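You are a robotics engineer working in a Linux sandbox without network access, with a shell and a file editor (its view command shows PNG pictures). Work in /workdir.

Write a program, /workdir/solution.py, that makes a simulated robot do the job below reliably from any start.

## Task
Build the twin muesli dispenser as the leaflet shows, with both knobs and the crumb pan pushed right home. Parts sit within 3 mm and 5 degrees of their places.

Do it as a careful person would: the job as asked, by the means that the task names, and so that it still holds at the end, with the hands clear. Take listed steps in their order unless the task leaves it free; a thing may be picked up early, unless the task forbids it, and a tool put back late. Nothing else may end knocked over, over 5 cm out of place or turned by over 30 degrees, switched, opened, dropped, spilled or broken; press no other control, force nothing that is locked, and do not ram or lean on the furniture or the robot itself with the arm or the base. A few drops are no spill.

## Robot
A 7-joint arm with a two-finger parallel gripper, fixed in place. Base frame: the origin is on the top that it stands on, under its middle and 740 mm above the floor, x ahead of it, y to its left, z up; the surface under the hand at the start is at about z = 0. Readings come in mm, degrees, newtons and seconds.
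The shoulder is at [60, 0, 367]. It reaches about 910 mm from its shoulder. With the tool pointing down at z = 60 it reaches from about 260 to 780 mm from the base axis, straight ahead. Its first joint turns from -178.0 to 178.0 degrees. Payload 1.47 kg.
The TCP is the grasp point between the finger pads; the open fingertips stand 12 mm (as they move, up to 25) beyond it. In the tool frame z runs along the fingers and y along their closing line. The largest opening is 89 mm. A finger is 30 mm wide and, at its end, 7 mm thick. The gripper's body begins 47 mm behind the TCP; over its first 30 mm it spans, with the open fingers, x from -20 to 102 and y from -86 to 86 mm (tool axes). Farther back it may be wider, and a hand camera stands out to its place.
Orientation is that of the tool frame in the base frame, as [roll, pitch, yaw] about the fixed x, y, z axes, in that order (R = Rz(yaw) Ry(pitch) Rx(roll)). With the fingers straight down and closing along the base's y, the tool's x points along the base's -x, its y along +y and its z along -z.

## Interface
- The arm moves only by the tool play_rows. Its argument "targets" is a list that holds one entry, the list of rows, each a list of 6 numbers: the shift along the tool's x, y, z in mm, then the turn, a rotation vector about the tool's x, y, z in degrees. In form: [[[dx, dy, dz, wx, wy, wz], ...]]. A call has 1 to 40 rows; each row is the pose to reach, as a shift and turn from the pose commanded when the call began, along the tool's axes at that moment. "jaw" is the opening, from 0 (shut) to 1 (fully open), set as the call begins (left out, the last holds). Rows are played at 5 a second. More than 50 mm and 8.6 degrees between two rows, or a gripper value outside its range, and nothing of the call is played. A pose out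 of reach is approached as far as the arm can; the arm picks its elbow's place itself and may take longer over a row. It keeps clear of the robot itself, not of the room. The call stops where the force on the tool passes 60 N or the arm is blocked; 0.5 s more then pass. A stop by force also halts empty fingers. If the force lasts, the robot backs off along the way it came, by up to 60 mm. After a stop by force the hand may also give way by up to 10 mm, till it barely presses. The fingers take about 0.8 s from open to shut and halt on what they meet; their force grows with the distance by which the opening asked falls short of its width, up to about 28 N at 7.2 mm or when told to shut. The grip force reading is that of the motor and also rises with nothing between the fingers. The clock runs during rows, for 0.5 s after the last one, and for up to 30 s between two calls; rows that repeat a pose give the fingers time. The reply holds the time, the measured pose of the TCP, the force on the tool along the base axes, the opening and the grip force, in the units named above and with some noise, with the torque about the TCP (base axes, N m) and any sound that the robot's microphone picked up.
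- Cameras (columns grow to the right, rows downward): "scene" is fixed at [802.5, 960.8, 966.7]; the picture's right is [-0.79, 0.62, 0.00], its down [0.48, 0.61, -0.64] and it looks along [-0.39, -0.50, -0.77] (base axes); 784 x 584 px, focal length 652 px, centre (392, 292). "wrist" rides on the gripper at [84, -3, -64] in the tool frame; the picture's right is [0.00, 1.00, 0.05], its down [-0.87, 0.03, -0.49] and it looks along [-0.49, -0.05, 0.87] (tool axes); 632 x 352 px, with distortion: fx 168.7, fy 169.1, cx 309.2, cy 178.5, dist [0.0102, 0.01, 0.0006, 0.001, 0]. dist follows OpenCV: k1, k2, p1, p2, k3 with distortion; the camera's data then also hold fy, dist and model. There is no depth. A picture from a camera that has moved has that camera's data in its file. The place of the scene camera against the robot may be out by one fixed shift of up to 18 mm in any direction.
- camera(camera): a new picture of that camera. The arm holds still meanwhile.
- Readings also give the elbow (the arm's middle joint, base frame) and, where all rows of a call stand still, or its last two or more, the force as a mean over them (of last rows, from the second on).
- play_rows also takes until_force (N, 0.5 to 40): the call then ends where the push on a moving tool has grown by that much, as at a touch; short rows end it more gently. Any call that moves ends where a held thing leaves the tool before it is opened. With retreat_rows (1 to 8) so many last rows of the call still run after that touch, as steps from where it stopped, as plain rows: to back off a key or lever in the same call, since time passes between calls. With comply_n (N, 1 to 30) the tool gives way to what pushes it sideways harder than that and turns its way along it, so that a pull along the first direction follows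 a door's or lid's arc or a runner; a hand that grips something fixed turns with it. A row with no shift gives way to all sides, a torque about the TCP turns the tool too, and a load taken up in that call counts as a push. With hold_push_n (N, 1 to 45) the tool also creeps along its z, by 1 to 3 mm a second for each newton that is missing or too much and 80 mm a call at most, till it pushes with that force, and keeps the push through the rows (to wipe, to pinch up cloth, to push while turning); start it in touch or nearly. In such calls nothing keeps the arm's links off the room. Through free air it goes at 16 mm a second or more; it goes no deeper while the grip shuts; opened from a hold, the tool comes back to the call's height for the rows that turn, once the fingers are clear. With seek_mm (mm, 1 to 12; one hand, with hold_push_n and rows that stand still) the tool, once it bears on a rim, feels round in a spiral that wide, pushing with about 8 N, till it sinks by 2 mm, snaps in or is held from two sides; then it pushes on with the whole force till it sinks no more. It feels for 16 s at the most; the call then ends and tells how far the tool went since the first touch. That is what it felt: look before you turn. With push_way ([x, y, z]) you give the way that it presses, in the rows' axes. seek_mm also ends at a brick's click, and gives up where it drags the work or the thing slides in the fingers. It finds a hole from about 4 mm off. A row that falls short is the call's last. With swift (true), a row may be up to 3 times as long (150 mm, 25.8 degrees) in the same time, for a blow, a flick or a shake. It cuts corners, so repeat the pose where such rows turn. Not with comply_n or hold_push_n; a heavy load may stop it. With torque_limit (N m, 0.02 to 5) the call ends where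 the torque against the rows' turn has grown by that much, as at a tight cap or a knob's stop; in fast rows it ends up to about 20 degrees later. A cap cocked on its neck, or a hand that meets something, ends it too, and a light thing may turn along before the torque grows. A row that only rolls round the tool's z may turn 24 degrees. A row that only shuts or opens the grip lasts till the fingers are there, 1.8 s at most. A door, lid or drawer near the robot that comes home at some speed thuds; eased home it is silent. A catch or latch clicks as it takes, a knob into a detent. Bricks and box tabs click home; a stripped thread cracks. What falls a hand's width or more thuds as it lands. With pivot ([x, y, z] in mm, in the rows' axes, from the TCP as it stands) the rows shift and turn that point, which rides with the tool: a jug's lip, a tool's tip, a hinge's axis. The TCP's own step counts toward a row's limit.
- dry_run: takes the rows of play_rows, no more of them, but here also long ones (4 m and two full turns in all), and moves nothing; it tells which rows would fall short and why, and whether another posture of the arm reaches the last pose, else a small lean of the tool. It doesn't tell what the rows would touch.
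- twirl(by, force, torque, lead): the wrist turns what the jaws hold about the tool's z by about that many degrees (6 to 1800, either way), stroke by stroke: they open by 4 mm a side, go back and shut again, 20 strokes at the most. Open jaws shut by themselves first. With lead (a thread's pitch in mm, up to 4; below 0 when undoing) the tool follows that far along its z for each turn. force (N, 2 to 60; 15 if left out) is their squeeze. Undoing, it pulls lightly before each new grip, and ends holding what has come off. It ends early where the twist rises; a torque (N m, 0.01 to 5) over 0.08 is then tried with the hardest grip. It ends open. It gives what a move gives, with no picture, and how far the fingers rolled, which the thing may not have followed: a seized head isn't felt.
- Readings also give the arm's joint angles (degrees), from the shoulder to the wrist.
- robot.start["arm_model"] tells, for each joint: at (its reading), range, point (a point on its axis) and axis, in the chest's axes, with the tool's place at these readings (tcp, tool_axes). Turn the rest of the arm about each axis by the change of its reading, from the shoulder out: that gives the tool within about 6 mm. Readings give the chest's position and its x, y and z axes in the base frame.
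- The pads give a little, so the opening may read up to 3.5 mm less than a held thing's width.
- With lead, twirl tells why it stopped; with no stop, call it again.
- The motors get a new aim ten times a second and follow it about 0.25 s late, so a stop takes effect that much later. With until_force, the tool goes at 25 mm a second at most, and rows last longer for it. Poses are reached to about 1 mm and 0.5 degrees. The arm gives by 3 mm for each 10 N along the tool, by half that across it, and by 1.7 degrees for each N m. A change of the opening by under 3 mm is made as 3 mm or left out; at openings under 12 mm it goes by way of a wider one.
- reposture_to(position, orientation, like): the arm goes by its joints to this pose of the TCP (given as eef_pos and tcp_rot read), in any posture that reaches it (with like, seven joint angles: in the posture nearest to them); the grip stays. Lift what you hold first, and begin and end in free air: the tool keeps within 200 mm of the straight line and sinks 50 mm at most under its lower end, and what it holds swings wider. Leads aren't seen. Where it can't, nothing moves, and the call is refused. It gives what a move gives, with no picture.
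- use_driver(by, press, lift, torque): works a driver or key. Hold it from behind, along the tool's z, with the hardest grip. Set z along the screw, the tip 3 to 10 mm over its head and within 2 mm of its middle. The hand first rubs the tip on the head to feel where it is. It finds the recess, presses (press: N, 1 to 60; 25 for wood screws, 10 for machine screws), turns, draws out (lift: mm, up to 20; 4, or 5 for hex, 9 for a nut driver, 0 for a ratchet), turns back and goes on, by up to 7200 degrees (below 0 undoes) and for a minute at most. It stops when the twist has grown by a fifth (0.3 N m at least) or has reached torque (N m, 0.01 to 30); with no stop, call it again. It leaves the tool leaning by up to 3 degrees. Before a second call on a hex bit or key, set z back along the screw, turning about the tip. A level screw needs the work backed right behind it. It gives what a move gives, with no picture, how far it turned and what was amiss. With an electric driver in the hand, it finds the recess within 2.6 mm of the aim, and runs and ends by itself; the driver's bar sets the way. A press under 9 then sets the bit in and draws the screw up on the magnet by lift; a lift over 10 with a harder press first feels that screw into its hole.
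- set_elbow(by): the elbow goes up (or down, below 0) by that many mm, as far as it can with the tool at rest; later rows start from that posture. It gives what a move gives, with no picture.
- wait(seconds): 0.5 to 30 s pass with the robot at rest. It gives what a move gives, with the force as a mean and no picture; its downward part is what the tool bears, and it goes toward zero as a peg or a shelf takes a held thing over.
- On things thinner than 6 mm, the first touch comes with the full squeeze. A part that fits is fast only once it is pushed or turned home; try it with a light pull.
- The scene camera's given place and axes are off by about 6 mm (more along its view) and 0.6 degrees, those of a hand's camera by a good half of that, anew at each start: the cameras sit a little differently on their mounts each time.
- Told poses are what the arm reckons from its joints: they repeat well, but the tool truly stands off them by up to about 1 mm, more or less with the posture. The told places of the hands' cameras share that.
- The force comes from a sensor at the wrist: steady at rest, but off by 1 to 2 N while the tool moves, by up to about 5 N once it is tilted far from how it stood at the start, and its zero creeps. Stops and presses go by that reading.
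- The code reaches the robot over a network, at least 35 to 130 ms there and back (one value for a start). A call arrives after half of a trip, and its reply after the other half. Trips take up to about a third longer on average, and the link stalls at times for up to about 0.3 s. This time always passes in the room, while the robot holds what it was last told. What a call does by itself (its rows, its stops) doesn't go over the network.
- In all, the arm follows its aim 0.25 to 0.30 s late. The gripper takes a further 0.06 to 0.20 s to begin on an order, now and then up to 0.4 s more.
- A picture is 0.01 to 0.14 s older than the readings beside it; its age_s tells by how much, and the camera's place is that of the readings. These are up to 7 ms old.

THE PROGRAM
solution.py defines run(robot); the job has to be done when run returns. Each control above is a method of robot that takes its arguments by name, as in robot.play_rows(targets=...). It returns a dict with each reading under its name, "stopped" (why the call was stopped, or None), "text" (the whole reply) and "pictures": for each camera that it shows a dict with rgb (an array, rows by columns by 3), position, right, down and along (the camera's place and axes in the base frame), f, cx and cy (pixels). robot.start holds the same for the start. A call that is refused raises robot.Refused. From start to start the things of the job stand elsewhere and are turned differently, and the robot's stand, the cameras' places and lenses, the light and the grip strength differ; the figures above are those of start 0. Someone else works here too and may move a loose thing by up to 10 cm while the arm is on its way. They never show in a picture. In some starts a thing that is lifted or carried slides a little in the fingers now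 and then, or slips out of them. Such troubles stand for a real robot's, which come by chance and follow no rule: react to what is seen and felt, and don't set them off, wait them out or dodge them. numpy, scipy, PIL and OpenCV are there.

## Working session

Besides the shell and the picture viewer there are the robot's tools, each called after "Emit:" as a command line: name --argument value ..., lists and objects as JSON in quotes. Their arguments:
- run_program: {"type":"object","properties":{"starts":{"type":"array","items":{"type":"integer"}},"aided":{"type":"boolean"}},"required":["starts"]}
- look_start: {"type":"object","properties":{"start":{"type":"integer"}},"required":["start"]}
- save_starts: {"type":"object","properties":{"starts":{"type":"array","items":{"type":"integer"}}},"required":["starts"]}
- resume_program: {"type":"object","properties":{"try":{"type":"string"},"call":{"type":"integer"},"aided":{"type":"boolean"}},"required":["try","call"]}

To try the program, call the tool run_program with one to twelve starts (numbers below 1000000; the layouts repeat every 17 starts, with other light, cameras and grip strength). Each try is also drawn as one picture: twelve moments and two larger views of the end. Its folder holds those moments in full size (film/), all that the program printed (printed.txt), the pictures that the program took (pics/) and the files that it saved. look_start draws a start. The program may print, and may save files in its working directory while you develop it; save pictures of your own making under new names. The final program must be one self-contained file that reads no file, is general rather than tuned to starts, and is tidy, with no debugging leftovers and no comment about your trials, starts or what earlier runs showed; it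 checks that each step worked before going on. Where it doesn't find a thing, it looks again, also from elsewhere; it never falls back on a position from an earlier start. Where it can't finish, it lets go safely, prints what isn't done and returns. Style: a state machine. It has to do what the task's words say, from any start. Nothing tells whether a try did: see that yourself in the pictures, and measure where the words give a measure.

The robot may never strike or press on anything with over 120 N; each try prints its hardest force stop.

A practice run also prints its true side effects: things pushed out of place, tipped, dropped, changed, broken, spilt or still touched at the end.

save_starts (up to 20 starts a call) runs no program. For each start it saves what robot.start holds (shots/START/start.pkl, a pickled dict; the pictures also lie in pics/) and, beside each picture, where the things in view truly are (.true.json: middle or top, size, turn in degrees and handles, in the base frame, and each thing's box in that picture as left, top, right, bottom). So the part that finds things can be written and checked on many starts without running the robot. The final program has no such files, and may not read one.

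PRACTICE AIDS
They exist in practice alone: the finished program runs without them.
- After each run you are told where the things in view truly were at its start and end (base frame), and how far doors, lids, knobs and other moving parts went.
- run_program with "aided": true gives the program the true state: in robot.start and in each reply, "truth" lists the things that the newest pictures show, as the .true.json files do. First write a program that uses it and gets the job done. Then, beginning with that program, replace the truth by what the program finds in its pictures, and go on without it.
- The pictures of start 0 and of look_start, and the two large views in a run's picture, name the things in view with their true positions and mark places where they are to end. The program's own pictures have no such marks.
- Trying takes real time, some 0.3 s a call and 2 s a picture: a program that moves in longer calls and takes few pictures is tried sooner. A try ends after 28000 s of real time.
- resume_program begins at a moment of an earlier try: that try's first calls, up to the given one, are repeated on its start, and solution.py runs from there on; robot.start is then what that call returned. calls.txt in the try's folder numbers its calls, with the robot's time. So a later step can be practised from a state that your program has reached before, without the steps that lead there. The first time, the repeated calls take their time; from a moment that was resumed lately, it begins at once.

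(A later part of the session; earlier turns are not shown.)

```bash
cd /workdir; ls; ls src; wc -l src/*.py solution.py; cat t_tagslide.py; cat t_tagslide2.py
```

```text
a.txt
b.txt
base.py
both.sh
build.py
crop.py
dev.py
ed.py
ends.sh
f_more.py
f_parts.py
f_stand.py
judge.py
lg.sh
m14.pkl
mont.py
pics
pics_at.py
rp.py
runs
shapefit.py
shots
solution.py
solution_v1.py.txt
solution_v2.py.txt
solution_v3.py.txt
solution_v4.py.txt
solution_v5.py.txt
solution_v6.py.txt
src
start0
t.py
t2.py
t3.py
t_chk.py
t_creep.py
t_drag.py
t_drops.py
t_drops2.py
t_end.py
t_far.py
t_find.py
t_hb.py
t_held.py
t_held2.py
t_held3.py
t_held4.py
t_hist.py
t_hop.py
t_inhand.py
t_kn.py
t_knob.py
t_lean.py
t_lean2.py
t_limb.py
t_mc.py
t_mem.py
t_moves.py
t_pan.py
t_pitch.py
t_plan.py
t_refind.py
t_rev.py
t_seat.py
t_sl.py
t_sl2.py
t_slide.py
t_stand.py
t_stat.py
t_sup.py
t_sv.py
t_sw.py
t_sw2.py
t_tagslide.py
t_tagslide2.py
t_trk.py
t_whl.py
t_wood.py
tr.py
truemounts.pkl
un.py
v
x_aid.py
x_drop.py
x_log.py
x_press.py
x_resume.py
x_sg.py
x_shove.py
x_stop.py
x_stop2.py
x_stop3.py
x_survey.py
x_t.py
zoom.py
00_head.py
10_geometry.py
20_parts.py
25_robot.py
30_vision.py
35_find.py
37_world.py
40_arm.py
50_plan.py
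60_job.py
    22 src/00_head.py
   185 src/10_geometry.py
   206 src/20_parts.py
   136 src/25_robot.py
   210 src/30_vision.py
   173 src/35_find.py
   404 src/37_world.py
   107 src/40_arm.py
   482 src/50_plan.py
   592 src/60_job.py
  2530 solution.py
  5047 total
from tr import *
import time
arm,T,st=world_of(10); w=World(arm.mounts); w.things=[st]+[t for t in T if t is not st]; w.stand=st
w.footprints=[t.world(t.body.corners) for t in T]
for s in STEPS[:2]:
    p=w.named(s.part)[0]; p.pose=w.seat(s); w.seated[s.label]=p
tag=w.named('granola tag')[0]; S=Strategy(arm,w)
tag.pose=shift(389,151,w.table)@turn(z=float(sys.argv[1]))@tag.frame(tag.shape.rests[1])*0+shift(389,151,w.table)@turn(z=float(sys.argv[1]))@tag.at(SAME).frame(tag.shape.rests[1])
print('top edge points',tag.pose[:3,2].round(2),'stand y',st.pose[:3,1].round(2))
t=time.time(); print('fit',cost_of(S.fitting(tag,STEPS[2],S.planner(tag))),time.time()-t)
t=time.time(); p=S.sliding(tag,STEPS[2],S.planner(tag)); print('slide',cost_of(p),time.time()-t)
if p: print(tag.at(p.goal).middle.round(),apart(p.goal,tag.pose),len(p.track),lean(p.pick.contact),cost_of(S.fitting(tag.at(p.goal),STEPS[2],S.planner(tag))))
from tr import *
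import time
arm,T,st=world_of(10); w=World(arm.mounts); w.things=[st]+[t for t in T if t is not st]; w.stand=st
w.footprints=[t.world(t.body.corners) for t in T]
for s in STEPS[:2]:
    p=w.named(s.part)[0]; p.pose=w.seat(s); w.seated[s.label]=p
tag=w.named('granola tag')[0]; S=Strategy(arm,w)
tag.pose=shift(389,151,w.table)@turn(z=float(sys.argv[1]))@tag.frame(tag.shape.rests[1])*0+shift(389,151,w.table)@turn(z=float(sys.argv[1]))@tag.at(SAME).frame(tag.shape.rests[1])
print('top edge points',tag.pose[:3,2].round(2),'stand y',st.pose[:3,1].round(2))
t=time.time(); print('fit',cost_of(S.fitting(tag,STEPS[2],S.planner(tag))),time.time()-t)
now=S.planner(tag); t=time.time()
TR=list(itertools.islice(now.tracks(tag,w.table_spots(circle(40,0)[:,:2])),1,300)); print(len(TR),time.time()-t)
for k in range(0,len(TR),6):
    t=time.time(); P=TR[k][-1]; c=cost_of(S.fitting(tag.at(P),STEPS[2],now))
    print(k,st.local(tag.at(P).middle).round()[:2],(P[:3,2]@st.pose[:3,:3]).round(1)[:2],round(c),'%.1fs'%(time.time()-t),end='; ')
```

```bash
cd /workdir; diff -r /tmp/src_v6 src
```

```text
diff -r /tmp/src_v6/20_parts.py src/20_parts.py
63c63,65
<     return Shape(solids, 1.5, (SAME, HALF_TURN), (SAME, turn(x=90)), grips, hue, berth=2.5)
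---
>     presses = [Grip(shift(0, 2, 22.5) @ turn(x=90) @ turn(z=angle), 14, (-4, -9), 0, True, 60)
>                for angle in range(0, 180, 15)]
>     return Shape(solids, 1.5, (SAME, HALF_TURN), (SAME, turn(x=90)), grips, hue, berth=2.5, presses=presses)
diff -r /tmp/src_v6/40_arm.py src/40_arm.py
55c55
<         """Repeats a tiny step, a limited number of times, until `arrived()` holds."""
---
>         """Repeats a tiny step, a limited number of times, until `arrived()` holds.  Tells whether it does."""
58a59
>         return arrived()
diff -r /tmp/src_v6/50_plan.py src/50_plan.py
421c421
<         now = self.planner(part)
---
>         now, limit = self.planner(part), self.HARD if part.name.endswith("tag") else self.EASY
424c424
<         easy = itertools.islice(((cost + 2 * len(poses), poses) for cost, poses in costed if cost < self.EASY), 10)
---
>         easy = itertools.islice(((cost + 2 * len(poses), poses) for cost, poses in costed if cost < limit), 10)
diff -r /tmp/src_v6/60_job.py src/60_job.py
343c343
<         railed = step and step.part == "pan"  # its only rims are two low rails at its sides
---
>         railed, slotted = (step and step.part.endswith(kind) for kind in ("pan", "tag"))
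359d358
<                 self.felt[self.part] = short
361,363c360,368
<                 if step and step.part.endswith("tag"):
<                     self.centre(free)
<                 return State.RELEASE
---
>                 if not slotted or self.centre(free):
>                     self.felt[self.part] = short
>                     return State.RELEASE
>                 arm.move_by(depth / 2 * UP)  # it has come down beside its slot
>                 short += depth / 2
>             if railed or slotted:  # the doubt lies along the pads, where they do not centre it
>                 aside = (2 * y + 4 * x) * unit(np.cross(UP, target[:3, 1]))
>             else:
>                 aside = self.world.stand.pose[:3, :3] @ (1.5 * x, -1.5 * y, 0)
365,366c370
<             aside = (2 * y + 4 * x, 0) if railed else (1.5 * x, -1.5 * y)
<             arm.settle(shift(*self.world.stand.pose[:3, :3] @ (*aside, short + 3)) @ target)
---
>             arm.settle(shift(*aside + (short + 3) * UP) @ target)
405c409
<         """Feels for both walls of a tag's slot and stops midway, where the tag cannot tip far."""
---
>         """Stops midway between the walls of a tag's slot, where it cannot tip far.  Tells whether both are felt."""
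411c415,416
<             arm.inch(0.3 * way, lambda: (free - arm.force) @ way > 0.8)
---
>             if not arm.inch(0.3 * way, lambda: (free - arm.force) @ way > 0.8):
>                 return False
419a425
>         return True
```

```bash
cd /workdir; cat src/50_plan.py
```

```text
# --------------------------------------------------------------------------
# Planning grasps and paths
# --------------------------------------------------------------------------

UP = np.array([0.0, 0.0, 1.0])
OVER_ALL = 180  # above this height, the hand passes over any loose thing
HIGH = 340  # and from this one it looks over the table
STAND_OFF = 55  # from here the hand takes its last look at a part

# How the hand comes to a part and leaves it.  `back` leads the empty hand away,
# `legs` the loaded one; `empty` and `loaded` are the (pose, joints) at their free ends.
Visit = namedtuple("Visit", "cost contact opening back legs empty loaded")
# A part is carried to its goal, or else slid there, with the tool going along a `track`.
Plan = namedtuple("Plan", "cost part goal grip take hold pick put track", defaults=[None])


def cost_of(plan):
    return plan.cost if plan else 1000.0


def lean(pose):
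    """The tool's angle from straight down."""
    return np.degrees(np.arccos(np.clip(-pose[2, 2], -1, 1)))


def hand_room(body, poses, points):
    """The least distance, up to 10 mm, between the points and the hand at these poses."""
    room = 10.0
    for pose in poses:
        local = carry(inverse(pose), points)
        local = local[((local > body.corners.min(0) - room) & (local < body.corners.max(0) + room)).all(1)]
        near = sum(((local > solid.min(0) - room) & (local < solid.max(0) + room)).all(1)
                   for solid in body.solids)
        room = body.distance(local[near > 0]).min(initial=room)
        if room < 0:
            break
    return room


def swing_of(part, tool):
    """The angle by which the part's weight may turn it between the pads, if it sticks out far from them."""
    (x, _, z), (down_x, _, down_z) = carry(inverse(tool), part.middle), -tool[2, :3]
    lever = z * down_x - x * down_z
    return np.degrees(np.arctan2(lever, x * down_x + z * down_z)) if abs(lever) > 40 else 0


def load_points(part, hold, grip):
    """Points of the held part in the tool's frame, also as it may swing and slide."""
    points = part.at(inverse(hold)).world(thinned(part.shape.skin, 300))
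    return np.vstack([carry(shift(z=25 * share) @ turn(y=grip.swing * share), points)
                      for share in np.linspace(0, 1, 5 if grip.swing else 1)])


def to_segment(points, a, b):
    share = np.clip(np.sum((points - a) * (b - a), -1) / length(b - a) ** 2, 0, 1)
    return length(points - a - share[..., None] * (b - a))


class Planner:
    """Plans among a fixed set of obstacles."""

    PEDESTAL_SKIN = PEDESTAL.body.skin(10)

    def __init__(self, arm, things, table):
        self.chain, self.lens, self.things, self.table = arm.chain, arm.lens, things, table
        self.points = np.vstack([self.PEDESTAL_SKIN] + [thing.world(thing.shape.bounds) for thing in things])
        self.tree = cKDTree(self.points, balanced_tree=False)
        self.visits = {}  # those that have been worked out so far

    def hand_room(self, poses, gap):
        body = hand_body(round(gap), self.lens)
        lowest = min(carry(pose, body.corners)[:, 2].min() for pose in poses)
        near = self.points[length(self.points - poses[0][:3, 3]) < 380 + length((poses[-1] - poses[0])[:2, 3])]
        return min(lowest - self.table + 1.5, hand_room(body, poses, near))

    def room(self, points, limit):
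        """The least distance, up to the limit, from the points to any obstacle."""
        points = points.reshape(-1, 3)
        return min(limit, self.tree.query(points, distance_upper_bound=limit)[0].min(),
                   points[:, 2].min() - self.table)

    def arm_room(self, joints, riders):
        """The room around the limbs in these postures, and between them and what rides on the tool."""
        limbs, shoulder = self.chain.limbs(joints), self.chain.shoulder
        rooms = [self.room(np.linspace(a, b, 7), radius + 40) - radius for a, b, radius in limbs]
        riders = self.riding(joints, thinned(riders, 200))
        rooms.append(to_segment(riders, shoulder * (1, 1, 0), shoulder).min() - 55)
        rooms.append(to_segment(riders, shoulder, limbs[0][1][:, None]).min() - 45)
        return min(rooms)

    def riding(self, joints, points):
        tools = self.chain.place(joints)[0]
        return points @ tools[:, :3, :3].swapaxes(1, 2) + tools[:, None, :3, 3]

    def riders(self, gap, *load):
        """Points of the hand and of its load (part, hold, grip), if any, in the tool's frame."""
        hand = hand_skin(round(gap), self.lens)
        return np.vstack([hand, load_points(*load)]) if load else hand

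    def route(self, start, end, riders):
        """Postures that lead safely from one to the other."""
        def room(joints):
            points = self.riding(joints, riders)
            return min(self.room(points, 40), self.arm_room(joints, riders),
                       30 + points[..., 2].min() - lowest)

        lowest = min(self.table + OVER_ALL, self.riding(np.array([start, end]), riders)[..., 2].min() - 10)
        at_ends = room(np.array([start, end]))
        best, enough = (min(4, at_ends - 3), None), min(28, at_ends - 3)
        for stops in self.detours(start, end):
            stops = [start, *stops, end]
            least = min(room(np.linspace(a, b, int(np.abs(b - a) @ (4, 4, 2, 3, 1, 2, 1) / 11) + 2))
                        for a, b in zip(stops, stops[1:]))
            if least > best[0]:
                best = least, stops[1:]
                if least >= enough:
                    break
        return best[1]

    def detours(self, start, end):
        """Ever higher stops between two postures."""
        yield []
        for height in (260, 340, 420, 500, 580):
            stops = []
            for joints in (start, end):
                pose = self.chain.place(joints)[0]
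                radius = np.clip(length((pose[:3, 3] - self.chain.shoulder)[:2]), 320, 600)
                pose[:3, 3] = self.chain.around(self.chain.bearing(pose[:3, 3]), radius,
                                                max(height, pose[2, 3]))[:3, 3]
                raised, reached = self.chain.solve(pose, joints)
                if reached:
                    stops.append(raised)
                    yield [raised]
            yield stops
        for arch in ((-5, 0, 115, 0, 70), (-5, 0, 95, 0, 90), (5, 0, 65, 0, 110)):
            stops = [np.array([joints[0], *arch, joints[6]]) for joints in (start, end)]
            yield from ([stops[0]], [stops[1]], stops)

    def posture(self, contact, paths, gap):
        """The best posture at `contact` that can follow all the paths: its cost, and where each ends."""
        best, riders = (np.inf, None), self.riders(gap)
        for joints in self.chain.postures(contact):
            cost, ends, passed = self.chain.strain(joints), [], [joints]
            for path, least in paths:
                postures = self.chain.follow(path, joints) if cost < best[0] else []
                if len(postures) < least:
                    break
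                cost += 3 * (len(path) - len(postures))
                ends.append((path[len(postures) - 1], postures[-1]))
                passed += postures
            else:
                room = self.arm_room(np.array(passed), riders)
                cost += 0.06 * max(0, 30 - room) ** 2
                if room > 5 and cost < best[0]:
                    best = cost, ends
        return best

    def viewpoint(self, pose):
        """The same for the open hand at one pose."""
        return self.posture(pose, [([pose], 1)], WIDEST)

    @staticmethod
    def way_out(contact, legs, rise):
        """Poses that lead from a contact along some legs and then up, and how many of them are a must."""
        path = [contact]
        for leg in legs:
            path += between(path[-1], shift(*leg) @ path[-1], 14)
        return path[1:] + between(path[-1], shift(z=rise) @ path[-1], 28), len(path)

    def lift(self, part):
        """The legs along which a part comes clear: straight up, or else out from under something."""
        skin = part.world(thinned(part.shape.skin, 300))
        near = [thing for thing in [PEDESTAL, *self.things]
                if length((thing.middle - part.middle)[:2]) < thing.body.radius + part.body.radius + 100]
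        options = [np.array([30 * UP])]
        options += [np.array([rise * UP, turn(z=heading(part.pose) + angle)[:3, 0] * reach])
                    for reach in (25, 60, 120) for rise in (12, 0.5) for angle in range(0, 360, 45)]
        for legs in options:
            points = np.vstack([skin + pose[:3, 3] for pose in self.way_out(SAME, [*legs, 150 * UP], 1)[0]])
            if all(thing.body.distance(thing.local(points)).min() > -2.5 for thing in near):
                return legs
        return options[0]

    def headroom(self, load, grip):
        """How far a load with these points has to rise to be free of everything, however it swings."""
        rise = max(45, OVER_ALL + self.table - load[:, 2].min())
        while grip.swing and self.room(load + rise * UP, 22) < 22:
            rise += 20
        return rise

    def visit(self, part, grasp, grip, legs):
        """How to take or leave the part where it is.  With it, the hand moves along the legs."""
        contact, width = part.pose @ grasp, grip.width
        if not self.chain.postures(contact):
            return None
        load = carry(contact, load_points(part, grasp, grip)) + legs.sum(0)
        loaded = self.way_out(contact, legs, self.headroom(load, grip))
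        room = self.hand_room([contact] + loaded[0], width)
        if room < 1.5:
            return None
        options, skin = [], part.world(part.shape.skin)
        for (spare, cost), back in itertools.product(((20, 0), (13, 3), (7, 10), (30, 5)), (-contact[:3, 2], UP)):
            opening, back = min(width + spare, WIDEST), back * STAND_OFF
            empty = self.way_out(contact, [back], max(30, OVER_ALL + 20 + self.table - contact[2, 3] - back[2]))
            poses = [contact] + empty[0]
            if hand_room(hand_body(round(opening), self.lens), poses[:5], skin) > 2.5:
                least = min(room, self.hand_room(poses, opening))
                if least > 1.5:
                    options.append((cost + max(0, 7 - least) ** 2, opening, back, empty))
                if least >= min(room, 7):
                    break
        for cost, opening, back, empty in sorted(options, key=lambda option: option[0]):
            strain, ends = self.posture(contact, (empty, loaded), opening)
            if ends:
                return Visit(cost + strain, contact, opening, back, legs, *ends)
        return None

    @staticmethod
    def grasps(part, grips, skews=(0,)):
        """Each way to grip the part as it lies: (cost, grip, tool pose to take it, to hold it).

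        The poses are in the part's frame.  They differ where the pads come at it
        askew, so that it turns square to them as it is lifted.
        """
        found = {}
        for grip, twin, angle, flip, skew in itertools.product(
                grips, part.shape.twins, range(-180, 180, 15), (SAME, HALF_TURN), skews):
            frame = part.at(twin).frame(grip.frame) @ turn(y=angle) @ shift(x=12 * grip.shallow * np.sign(angle)) @ flip
            firm = grip.span == 180 and not grip.shallow
            if lean(part.pose @ frame) < 65 and abs(angle) <= grip.span and (firm or not skew):
                grip = grip._replace(width=grip.width * part.size, swing=swing_of(part, part.pose @ frame))
                for rank, bite in enumerate(grip.bites):
                    depth = shift(z=bite * part.size - fingertip(grip.width))
                    take = frame @ turn(x=skew) @ depth
                    found[tuple(take.round(2).flat)] = grip.cost + 8 * rank + 2 * abs(skew), grip, take, frame @ depth
        return found.values()

    def transfer(self, part, goals, legs, shunned, skews=(0,)):
        """The best plan that takes the part to one of the goals, avoiding the shunned tool poses."""
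        def unease(pose):
            repeats = sum(max(apart(pose, other)) < 5 for other in shunned)
            return (lean(pose) / 11) ** 2 + 15 * max(0, -pose[2, 0]) + 40 * repeats

        def visit(pose, grasp, grip, way):
            key = tuple(np.concatenate([pose @ grasp, part.at(pose).middle, way, grip.swing], axis=None).round(2))
            if key not in self.visits:
                self.visits[key] = self.visit(part.at(pose), grasp, grip, way)
            return self.visits[key]

        options, best, lift = [], None, self.lift(part)
        for cost, grip, take, hold in self.grasps(part, part.shape.grips, skews):
            cost += unease(part.pose @ take)
            for goal in goals:
                if lean(goal @ hold) < 80:
                    blind = 30 * max(0, -(goal @ hold)[:2, 0] @ unit(legs[0])[:2])
                    options.append((cost + unease(goal @ hold) + blind, goal, grip, take, hold))
        for cost, goal, grip, take, hold in sorted(options, key=lambda option: option[0]):
            if cost + 3 >= cost_of(best):
                break
            pick = visit(part.pose, take, grip, lift)
            put = cost + cost_of(pick) < cost_of(best) and visit(goal, hold, grip, legs)
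            if cost + cost_of(pick) + cost_of(put) < cost_of(best):
                best = Plan(cost + pick.cost + put.cost, part, goal, grip, take, hold, pick, put)
        return best

    def lowered(self, plan):
        """The same plan with the part carried no higher than its way calls for."""
        def at_height(visit, height):
            pose = shift(z=height - visit.loaded[0][2, 3]) @ visit.loaded[0]
            return visit._replace(loaded=(pose, self.chain.solve(pose, visit.loaded[1])[0]))

        def room(joints):
            return min(self.room(self.riding(joints, riders), 40), self.arm_room(joints, riders))

        visits, riders = (plan.pick, plan.put), self.riders(plan.grip.width, plan.part, plan.hold, plan.grip)
        for height in np.arange(max(visit.contact[2, 3] + visit.legs[:, 2].sum() for visit in visits) + 12,
                                min(visit.loaded[0][2, 3] for visit in visits) - 50, 20):
            pick, put = (at_height(visit, height) for visit in visits)
            joints = np.linspace(pick.loaded[1], put.loaded[1], 60)
            if room(joints) > np.clip(room(joints[[0, -1]]) - 2, 20, 30):
                return plan._replace(pick=pick, put=put)
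        return plan

    def tracks(self, part, spots):
        """Lists of poses through which the part can slide to an open place among these spots, the shortest first."""
        pivot, queue, seen = shift(*part.middle), [(0, (0, 0, 0), -np.inf, [])], {(0, 0, 0)}
        while queue and queue[0][0] < 900:
            cost, (x, y, angle), before, poses = heapq.heappop(queue)
            thing = part.at(shift(x, y) @ pivot @ turn(z=angle) @ inverse(pivot) @ part.pose)
            near = self.points[self.tree.query_ball_point(thing.middle, part.body.radius + 30)]
            room = part.body.distance(thing.local(near)).min(initial=40 - length((spots - thing.middle)[:, :2]).min())
            if room < min(before + 1, 7):
                continue
            if room > 12 and x % 30 == y % 30 == (x + y + angle) % 45 == 0:
                yield poses + [thing.pose]
            for stroke in itertools.product((0, -15, 15), repeat=3):
                node = tuple(np.add((x, y, angle), stroke))
                if node not in seen and abs(node[2]) <= 180:
                    seen.add(node)
                    effort = length(stroke) * (1 + max(0, 20 - room) / 10)
                    heapq.heappush(queue, (cost + effort, node, room, poses + [thing.pose]))

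    def slide(self, part, poses):
        """The best plan by which the open fingertips bear on the part and slide it through the poses."""
        best, skin = None, part.world(part.shape.skin)
        for cost, grip, take, _ in self.grasps(part, part.shape.presses):
            contacts = poses[0] @ take, poses[-1] @ take
            cost += (lean(contacts[0]) / 11) ** 2
            if cost < cost_of(best) and hand_room(hand_body(round(grip.width), self.lens), contacts[:1], skin) > 1:
                track = [pose for a, b in zip(poses, poses[1:]) for pose in between(a @ take, b @ take, 8, 5)]
                down, (up, least) = (self.way_out(contact, [STAND_OFF * UP], 70) for contact in contacts)
                strain, ends = self.posture(contacts[0], (down, (track + up, len(track) + least)), grip.width)
                if cost + strain < cost_of(best) and self.hand_room(down[0] + track + up, grip.width) > 8:
                    pick, put = (Visit(0, contact, grip.width, STAND_OFF * UP, [], end, end)
                                 for contact, end in zip(contacts, ends))
                    best = Plan(cost + strain, part, poses[-1], grip, take, take, pick, put, track)
        return best

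    def push(self, point, stroke):
        """How the shut fingertips can come to a point and push it on by a level stroke."""
        way, options = unit(stroke), []
        for side, tilt, roll in itertools.product((0, -20, 20, -40, 40), (10, 20, 30, 45, 60), (0, 90, 180, 270)):
            tool = turn(z=np.degrees(np.arctan2(way[1], way[0])) + side) @ turn(y=-tilt) @ DOWN @ turn(z=roll)
            corners = carry(tool, np.vstack(finger_solids(0)))
            foremost = corners[corners @ way > (corners @ way).max() - 0.1].mean(0)
            if foremost @ tool[:3, 2] > fingertip(0) - 5:
                options.append((abs(side) + tilt / 2, shift(*point - foremost) @ tool))
        best = None
        for cost, contact in sorted(options, key=lambda option: option[0]):
            ahead = between(contact, shift(*stroke) @ contact, 14)
            empty = self.way_out(contact, [-15 * way], max(60, OVER_ALL + 20 + self.table - contact[2, 3]))
            room = self.hand_room(ahead + [contact] + empty[0], 0) if cost < cost_of(best) else 0
            if room > 3:
                strain, ends = self.posture(contact, (empty, (ahead, len(ahead))), 0)
                cost += strain + max(0, 9 - room) ** 2
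                if cost < cost_of(best):
                    best = Visit(cost, contact, 0, -15 * way, [stroke], *ends)
        return best

    def lookouts(self, subject, count, joints):
        """(Pose, joints) for close looks at a thing from different sides."""
        options, chosen, point = [], [], subject.middle
        others = [thing for thing in self.things if thing is not subject and not thing.shape.clear]
        for side, distance, roll in itertools.product(range(0, 360, 30), (170, 250, 320), (0, 90, -90, 180)):
            sight = shift(*point) @ turn(z=side) @ turn(y=33) @ shift(z=distance) @ DOWN
            pose = sight @ turn(z=roll) @ turn(y=18) @ shift(*np.negative(self.lens))
            hand = carry(pose, hand_skin(round(WIDEST), self.lens))
            if (hand[:, 2].min() > self.table + OVER_ALL and self.room(hand, 40) > 35
                    and not any(thing.hides(point[None] + 25 * UP, sight[:3, 3]) for thing in others)):
                cost, ends = self.viewpoint(pose)
                if ends:
                    options.append((cost + distance / 4, side, ends[0]))
        while options and len(chosen) < count:
            _, side, end = min(options, key=lambda option: (
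                option[0] + np.abs(option[2][1] - joints).max() / 15
                + sum(max(0, 100 - abs(wrap(option[1] - other))) for other, _ in chosen)))
            chosen.append((side, end))
            joints = end[1]
        return [end for _, end in chosen]


class Strategy:
    """Decides which part is moved next, and where to."""

    EASY, HARD = 68, 160  # costs of plans

    def __init__(self, arm, world):
        self.arm, self.world = arm, world
        self.shunned = []  # tool poses at which something went wrong
        self.cleared = []  # poses of parts that will stay within reach

    def planner(self, without=None, things=None):
        things = [thing for thing in things or self.world.things if thing is not without]
        things += [Thing("cartons", stand.pose) for stand in self.world.named("stand")]
        return Planner(self.arm, things, self.world.table)

    def fitting(self, part, step, planner, skews=(0,)):
        return planner.transfer(part, self.world.goals(step), self.world.legs(step), self.shunned, skews)

    def at_its_turn(self, part, step):
        """A planner for the time when all else up to this kind of part is fitted."""
        last = max(k for k, other in enumerate(STEPS) if other.part == part.name)
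        fitted = [Thing(other.part, self.world.seat(other), part.size)
                  for other in STEPS[:last + 1] if other is not step]
        gone = {thing.name for thing in fitted} - {part.name}
        return self.planner(part, fitted + [thing for thing in self.world.things if thing.name not in gone])

    def free_places(self, part, planner):
        """The part at places where it has room and is easy to reach: lists of it in several turns, the best first."""
        def places(thing):
            outline = thing.world(thinned(thing.shape.skin, 150))[:, :2]
            spots, chosen = self.world.table_spots(outline), []
            room = obstacles.query(spots[:, None, :2] + outline, distance_upper_bound=90)[0].min(1, initial=90)
            worth = room - np.abs(length((spots - self.arm.chain.shoulder)[:, :2]) - 430) / 4
            for k in np.argsort(-worth):
                if room[k] > 18 and all(length(spots[k] - spot) > 90 for spot in chosen):
                    chosen.append(spots[k])
            return [thing.at(shift(*spot) @ thing.pose) for spot in chosen[:5]]

        obstacles = cKDTree(np.unique(planner.points[:, :2] // 3, axis=0) * 3 + 1.5)
        for rest in part.shape.rests:
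            for things in itertools.zip_longest(*[places(part.at(pose)) for pose in resting_turns(part, rest, 45)]):
                yield [thing for thing in things if thing]

    def parking(self, part, step, limits):
        """A plan that sets the part down where its step will cost less than the first limit that can be met."""
        now, later = self.planner(part), self.at_its_turn(part, step)
        for limit in limits:
            for places in self.free_places(part, now):
                goals = [thing.pose @ twin for thing in places
                         if cost_of(self.fitting(thing, step, later)) < limit for twin in part.shape.twins]
                plan = now.transfer(part, goals, self.world.legs(None), self.shunned, (0, -15, 15))
                if plan:
                    return plan
        return None

    def sliding(self, part, step, judge):
        """A plan that slides a lying part along the table to where the planner `judge` finds its step easy."""
        if not Planner.grasps(part, part.shape.presses):
            return None
        now, limit = self.planner(part), self.HARD if part.name.endswith("tag") else self.EASY
        tracks = itertools.islice(now.tracks(part, self.world.table_spots(circle(40, 0)[:, :2])), 1, 300)
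        costed = ((cost_of(self.fitting(part.at(poses[-1]), step, judge)), poses) for poses in tracks)
        easy = itertools.islice(((cost + 2 * len(poses), poses) for cost, poses in costed if cost < limit), 10)
        plans = (now.slide(part, poses) for _, poses in sorted(easy, key=lambda option: option[0]))
        return next(filter(None, plans), None)

    def shifting(self, part, step, limits):
        """A plan that brings the part to a better place.  Only a hopper is rather slid than carried."""
        if part.name == "hopper":
            return self.sliding(part, step, self.at_its_turn(part, step)) or self.parking(part, step, limits)
        return self.parking(part, step, limits) or self.sliding(part, step, self.planner(part))

    def setting_down(self, plan, hold):
        """The plan with another goal for the held part: where it was, or else wherever it can lie as it is held."""
        part, planner, origin = plan.part, self.planner(plan.part), plan.pick.contact @ inverse(plan.take)
        options = [(origin, plan.pick.legs)] + [(thing.pose @ twin, self.world.legs(None)) for places
                                                in self.free_places(part, planner) for thing in places
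                                                for twin in part.shape.twins]
        for limit, (goal, legs) in itertools.product((40, 70), options):
            if max(apart(goal, plan.goal)) > 10 and lean(goal @ hold) < (70 if goal is origin else limit):
                put = planner.visit(part.at(goal), hold, plan.grip, legs)
                if put:
                    return plan._replace(goal=goal, put=put)
        hanging = part.at(plan.pick.contact @ inverse(hold))  # the last resort is to put it back as it hangs
        rise = shift(z=part.at(origin).foot - hanging.foot)
        return plan._replace(goal=rise @ hanging.pose, put=plan.pick._replace(contact=rise @ plan.pick.contact))

    def next_move(self, steps):
        """The next plan with its step; without one if it only moves a part to a better place."""
        for step in steps if "crumb pan" in self.world.seated else []:
            for part in self.world.loose(step.part) if step.part in ("hopper", "lid") else []:
                if step.part != steps[0].part and not any(max(apart(part.pose, pose)) < 12 for pose in self.cleared):
                    self.cleared.append(part.pose)
                    if cost_of(self.fitting(part, step, self.at_its_turn(part, step))) > self.EASY:
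                        plan = self.shifting(part, step, [self.EASY])
                        if plan:
                            return plan, None

        due, parts = [step for step in steps if step.part == steps[0].part], self.world.loose(steps[0].part)
        if not parts:
            return None, None
        plans = [[self.fitting(part, step, planner) for step in due]
                 for part, planner in zip(parts, map(self.planner, parts))]
        pairings = [[(plans[k][j], due[j]) for k, j in zip(order, range(len(due)))]
                    for order in itertools.permutations(range(len(parts)))]
        pairing = min(pairings, key=lambda pairs: sum(cost_of(plan) for plan, _ in pairs))
        # A part that may swing goes first, while it has no neighbour to knock.
        plan, step = min(pairing, key=lambda pair: cost_of(pair[0]) - self.EASY * bool(pair[0] and pair[0].grip.swing))
        if plan:
            return plan, step
        return next((move for move in self.makeshifts(parts, steps) if move[0]), (None, None))

    def makeshifts(self, parts, steps):
        """Moves for parts that do not fit as they lie: moving one, taking it askew, making room."""
        for part in parts:
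            yield self.shifting(part, steps[0], [self.EASY, self.HARD]), None
        for part in parts:
            yield self.fitting(part, steps[0], self.planner(part), (-15, 15, -30, 30)), steps[0]
        for other, step in {other: step for step in steps for other in self.world.loose(step.part)}.items():
            if other not in parts and any(length(part.middle - other.middle) < 200 for part in parts):
                yield self.parking(other, step, [self.EASY]), None
```

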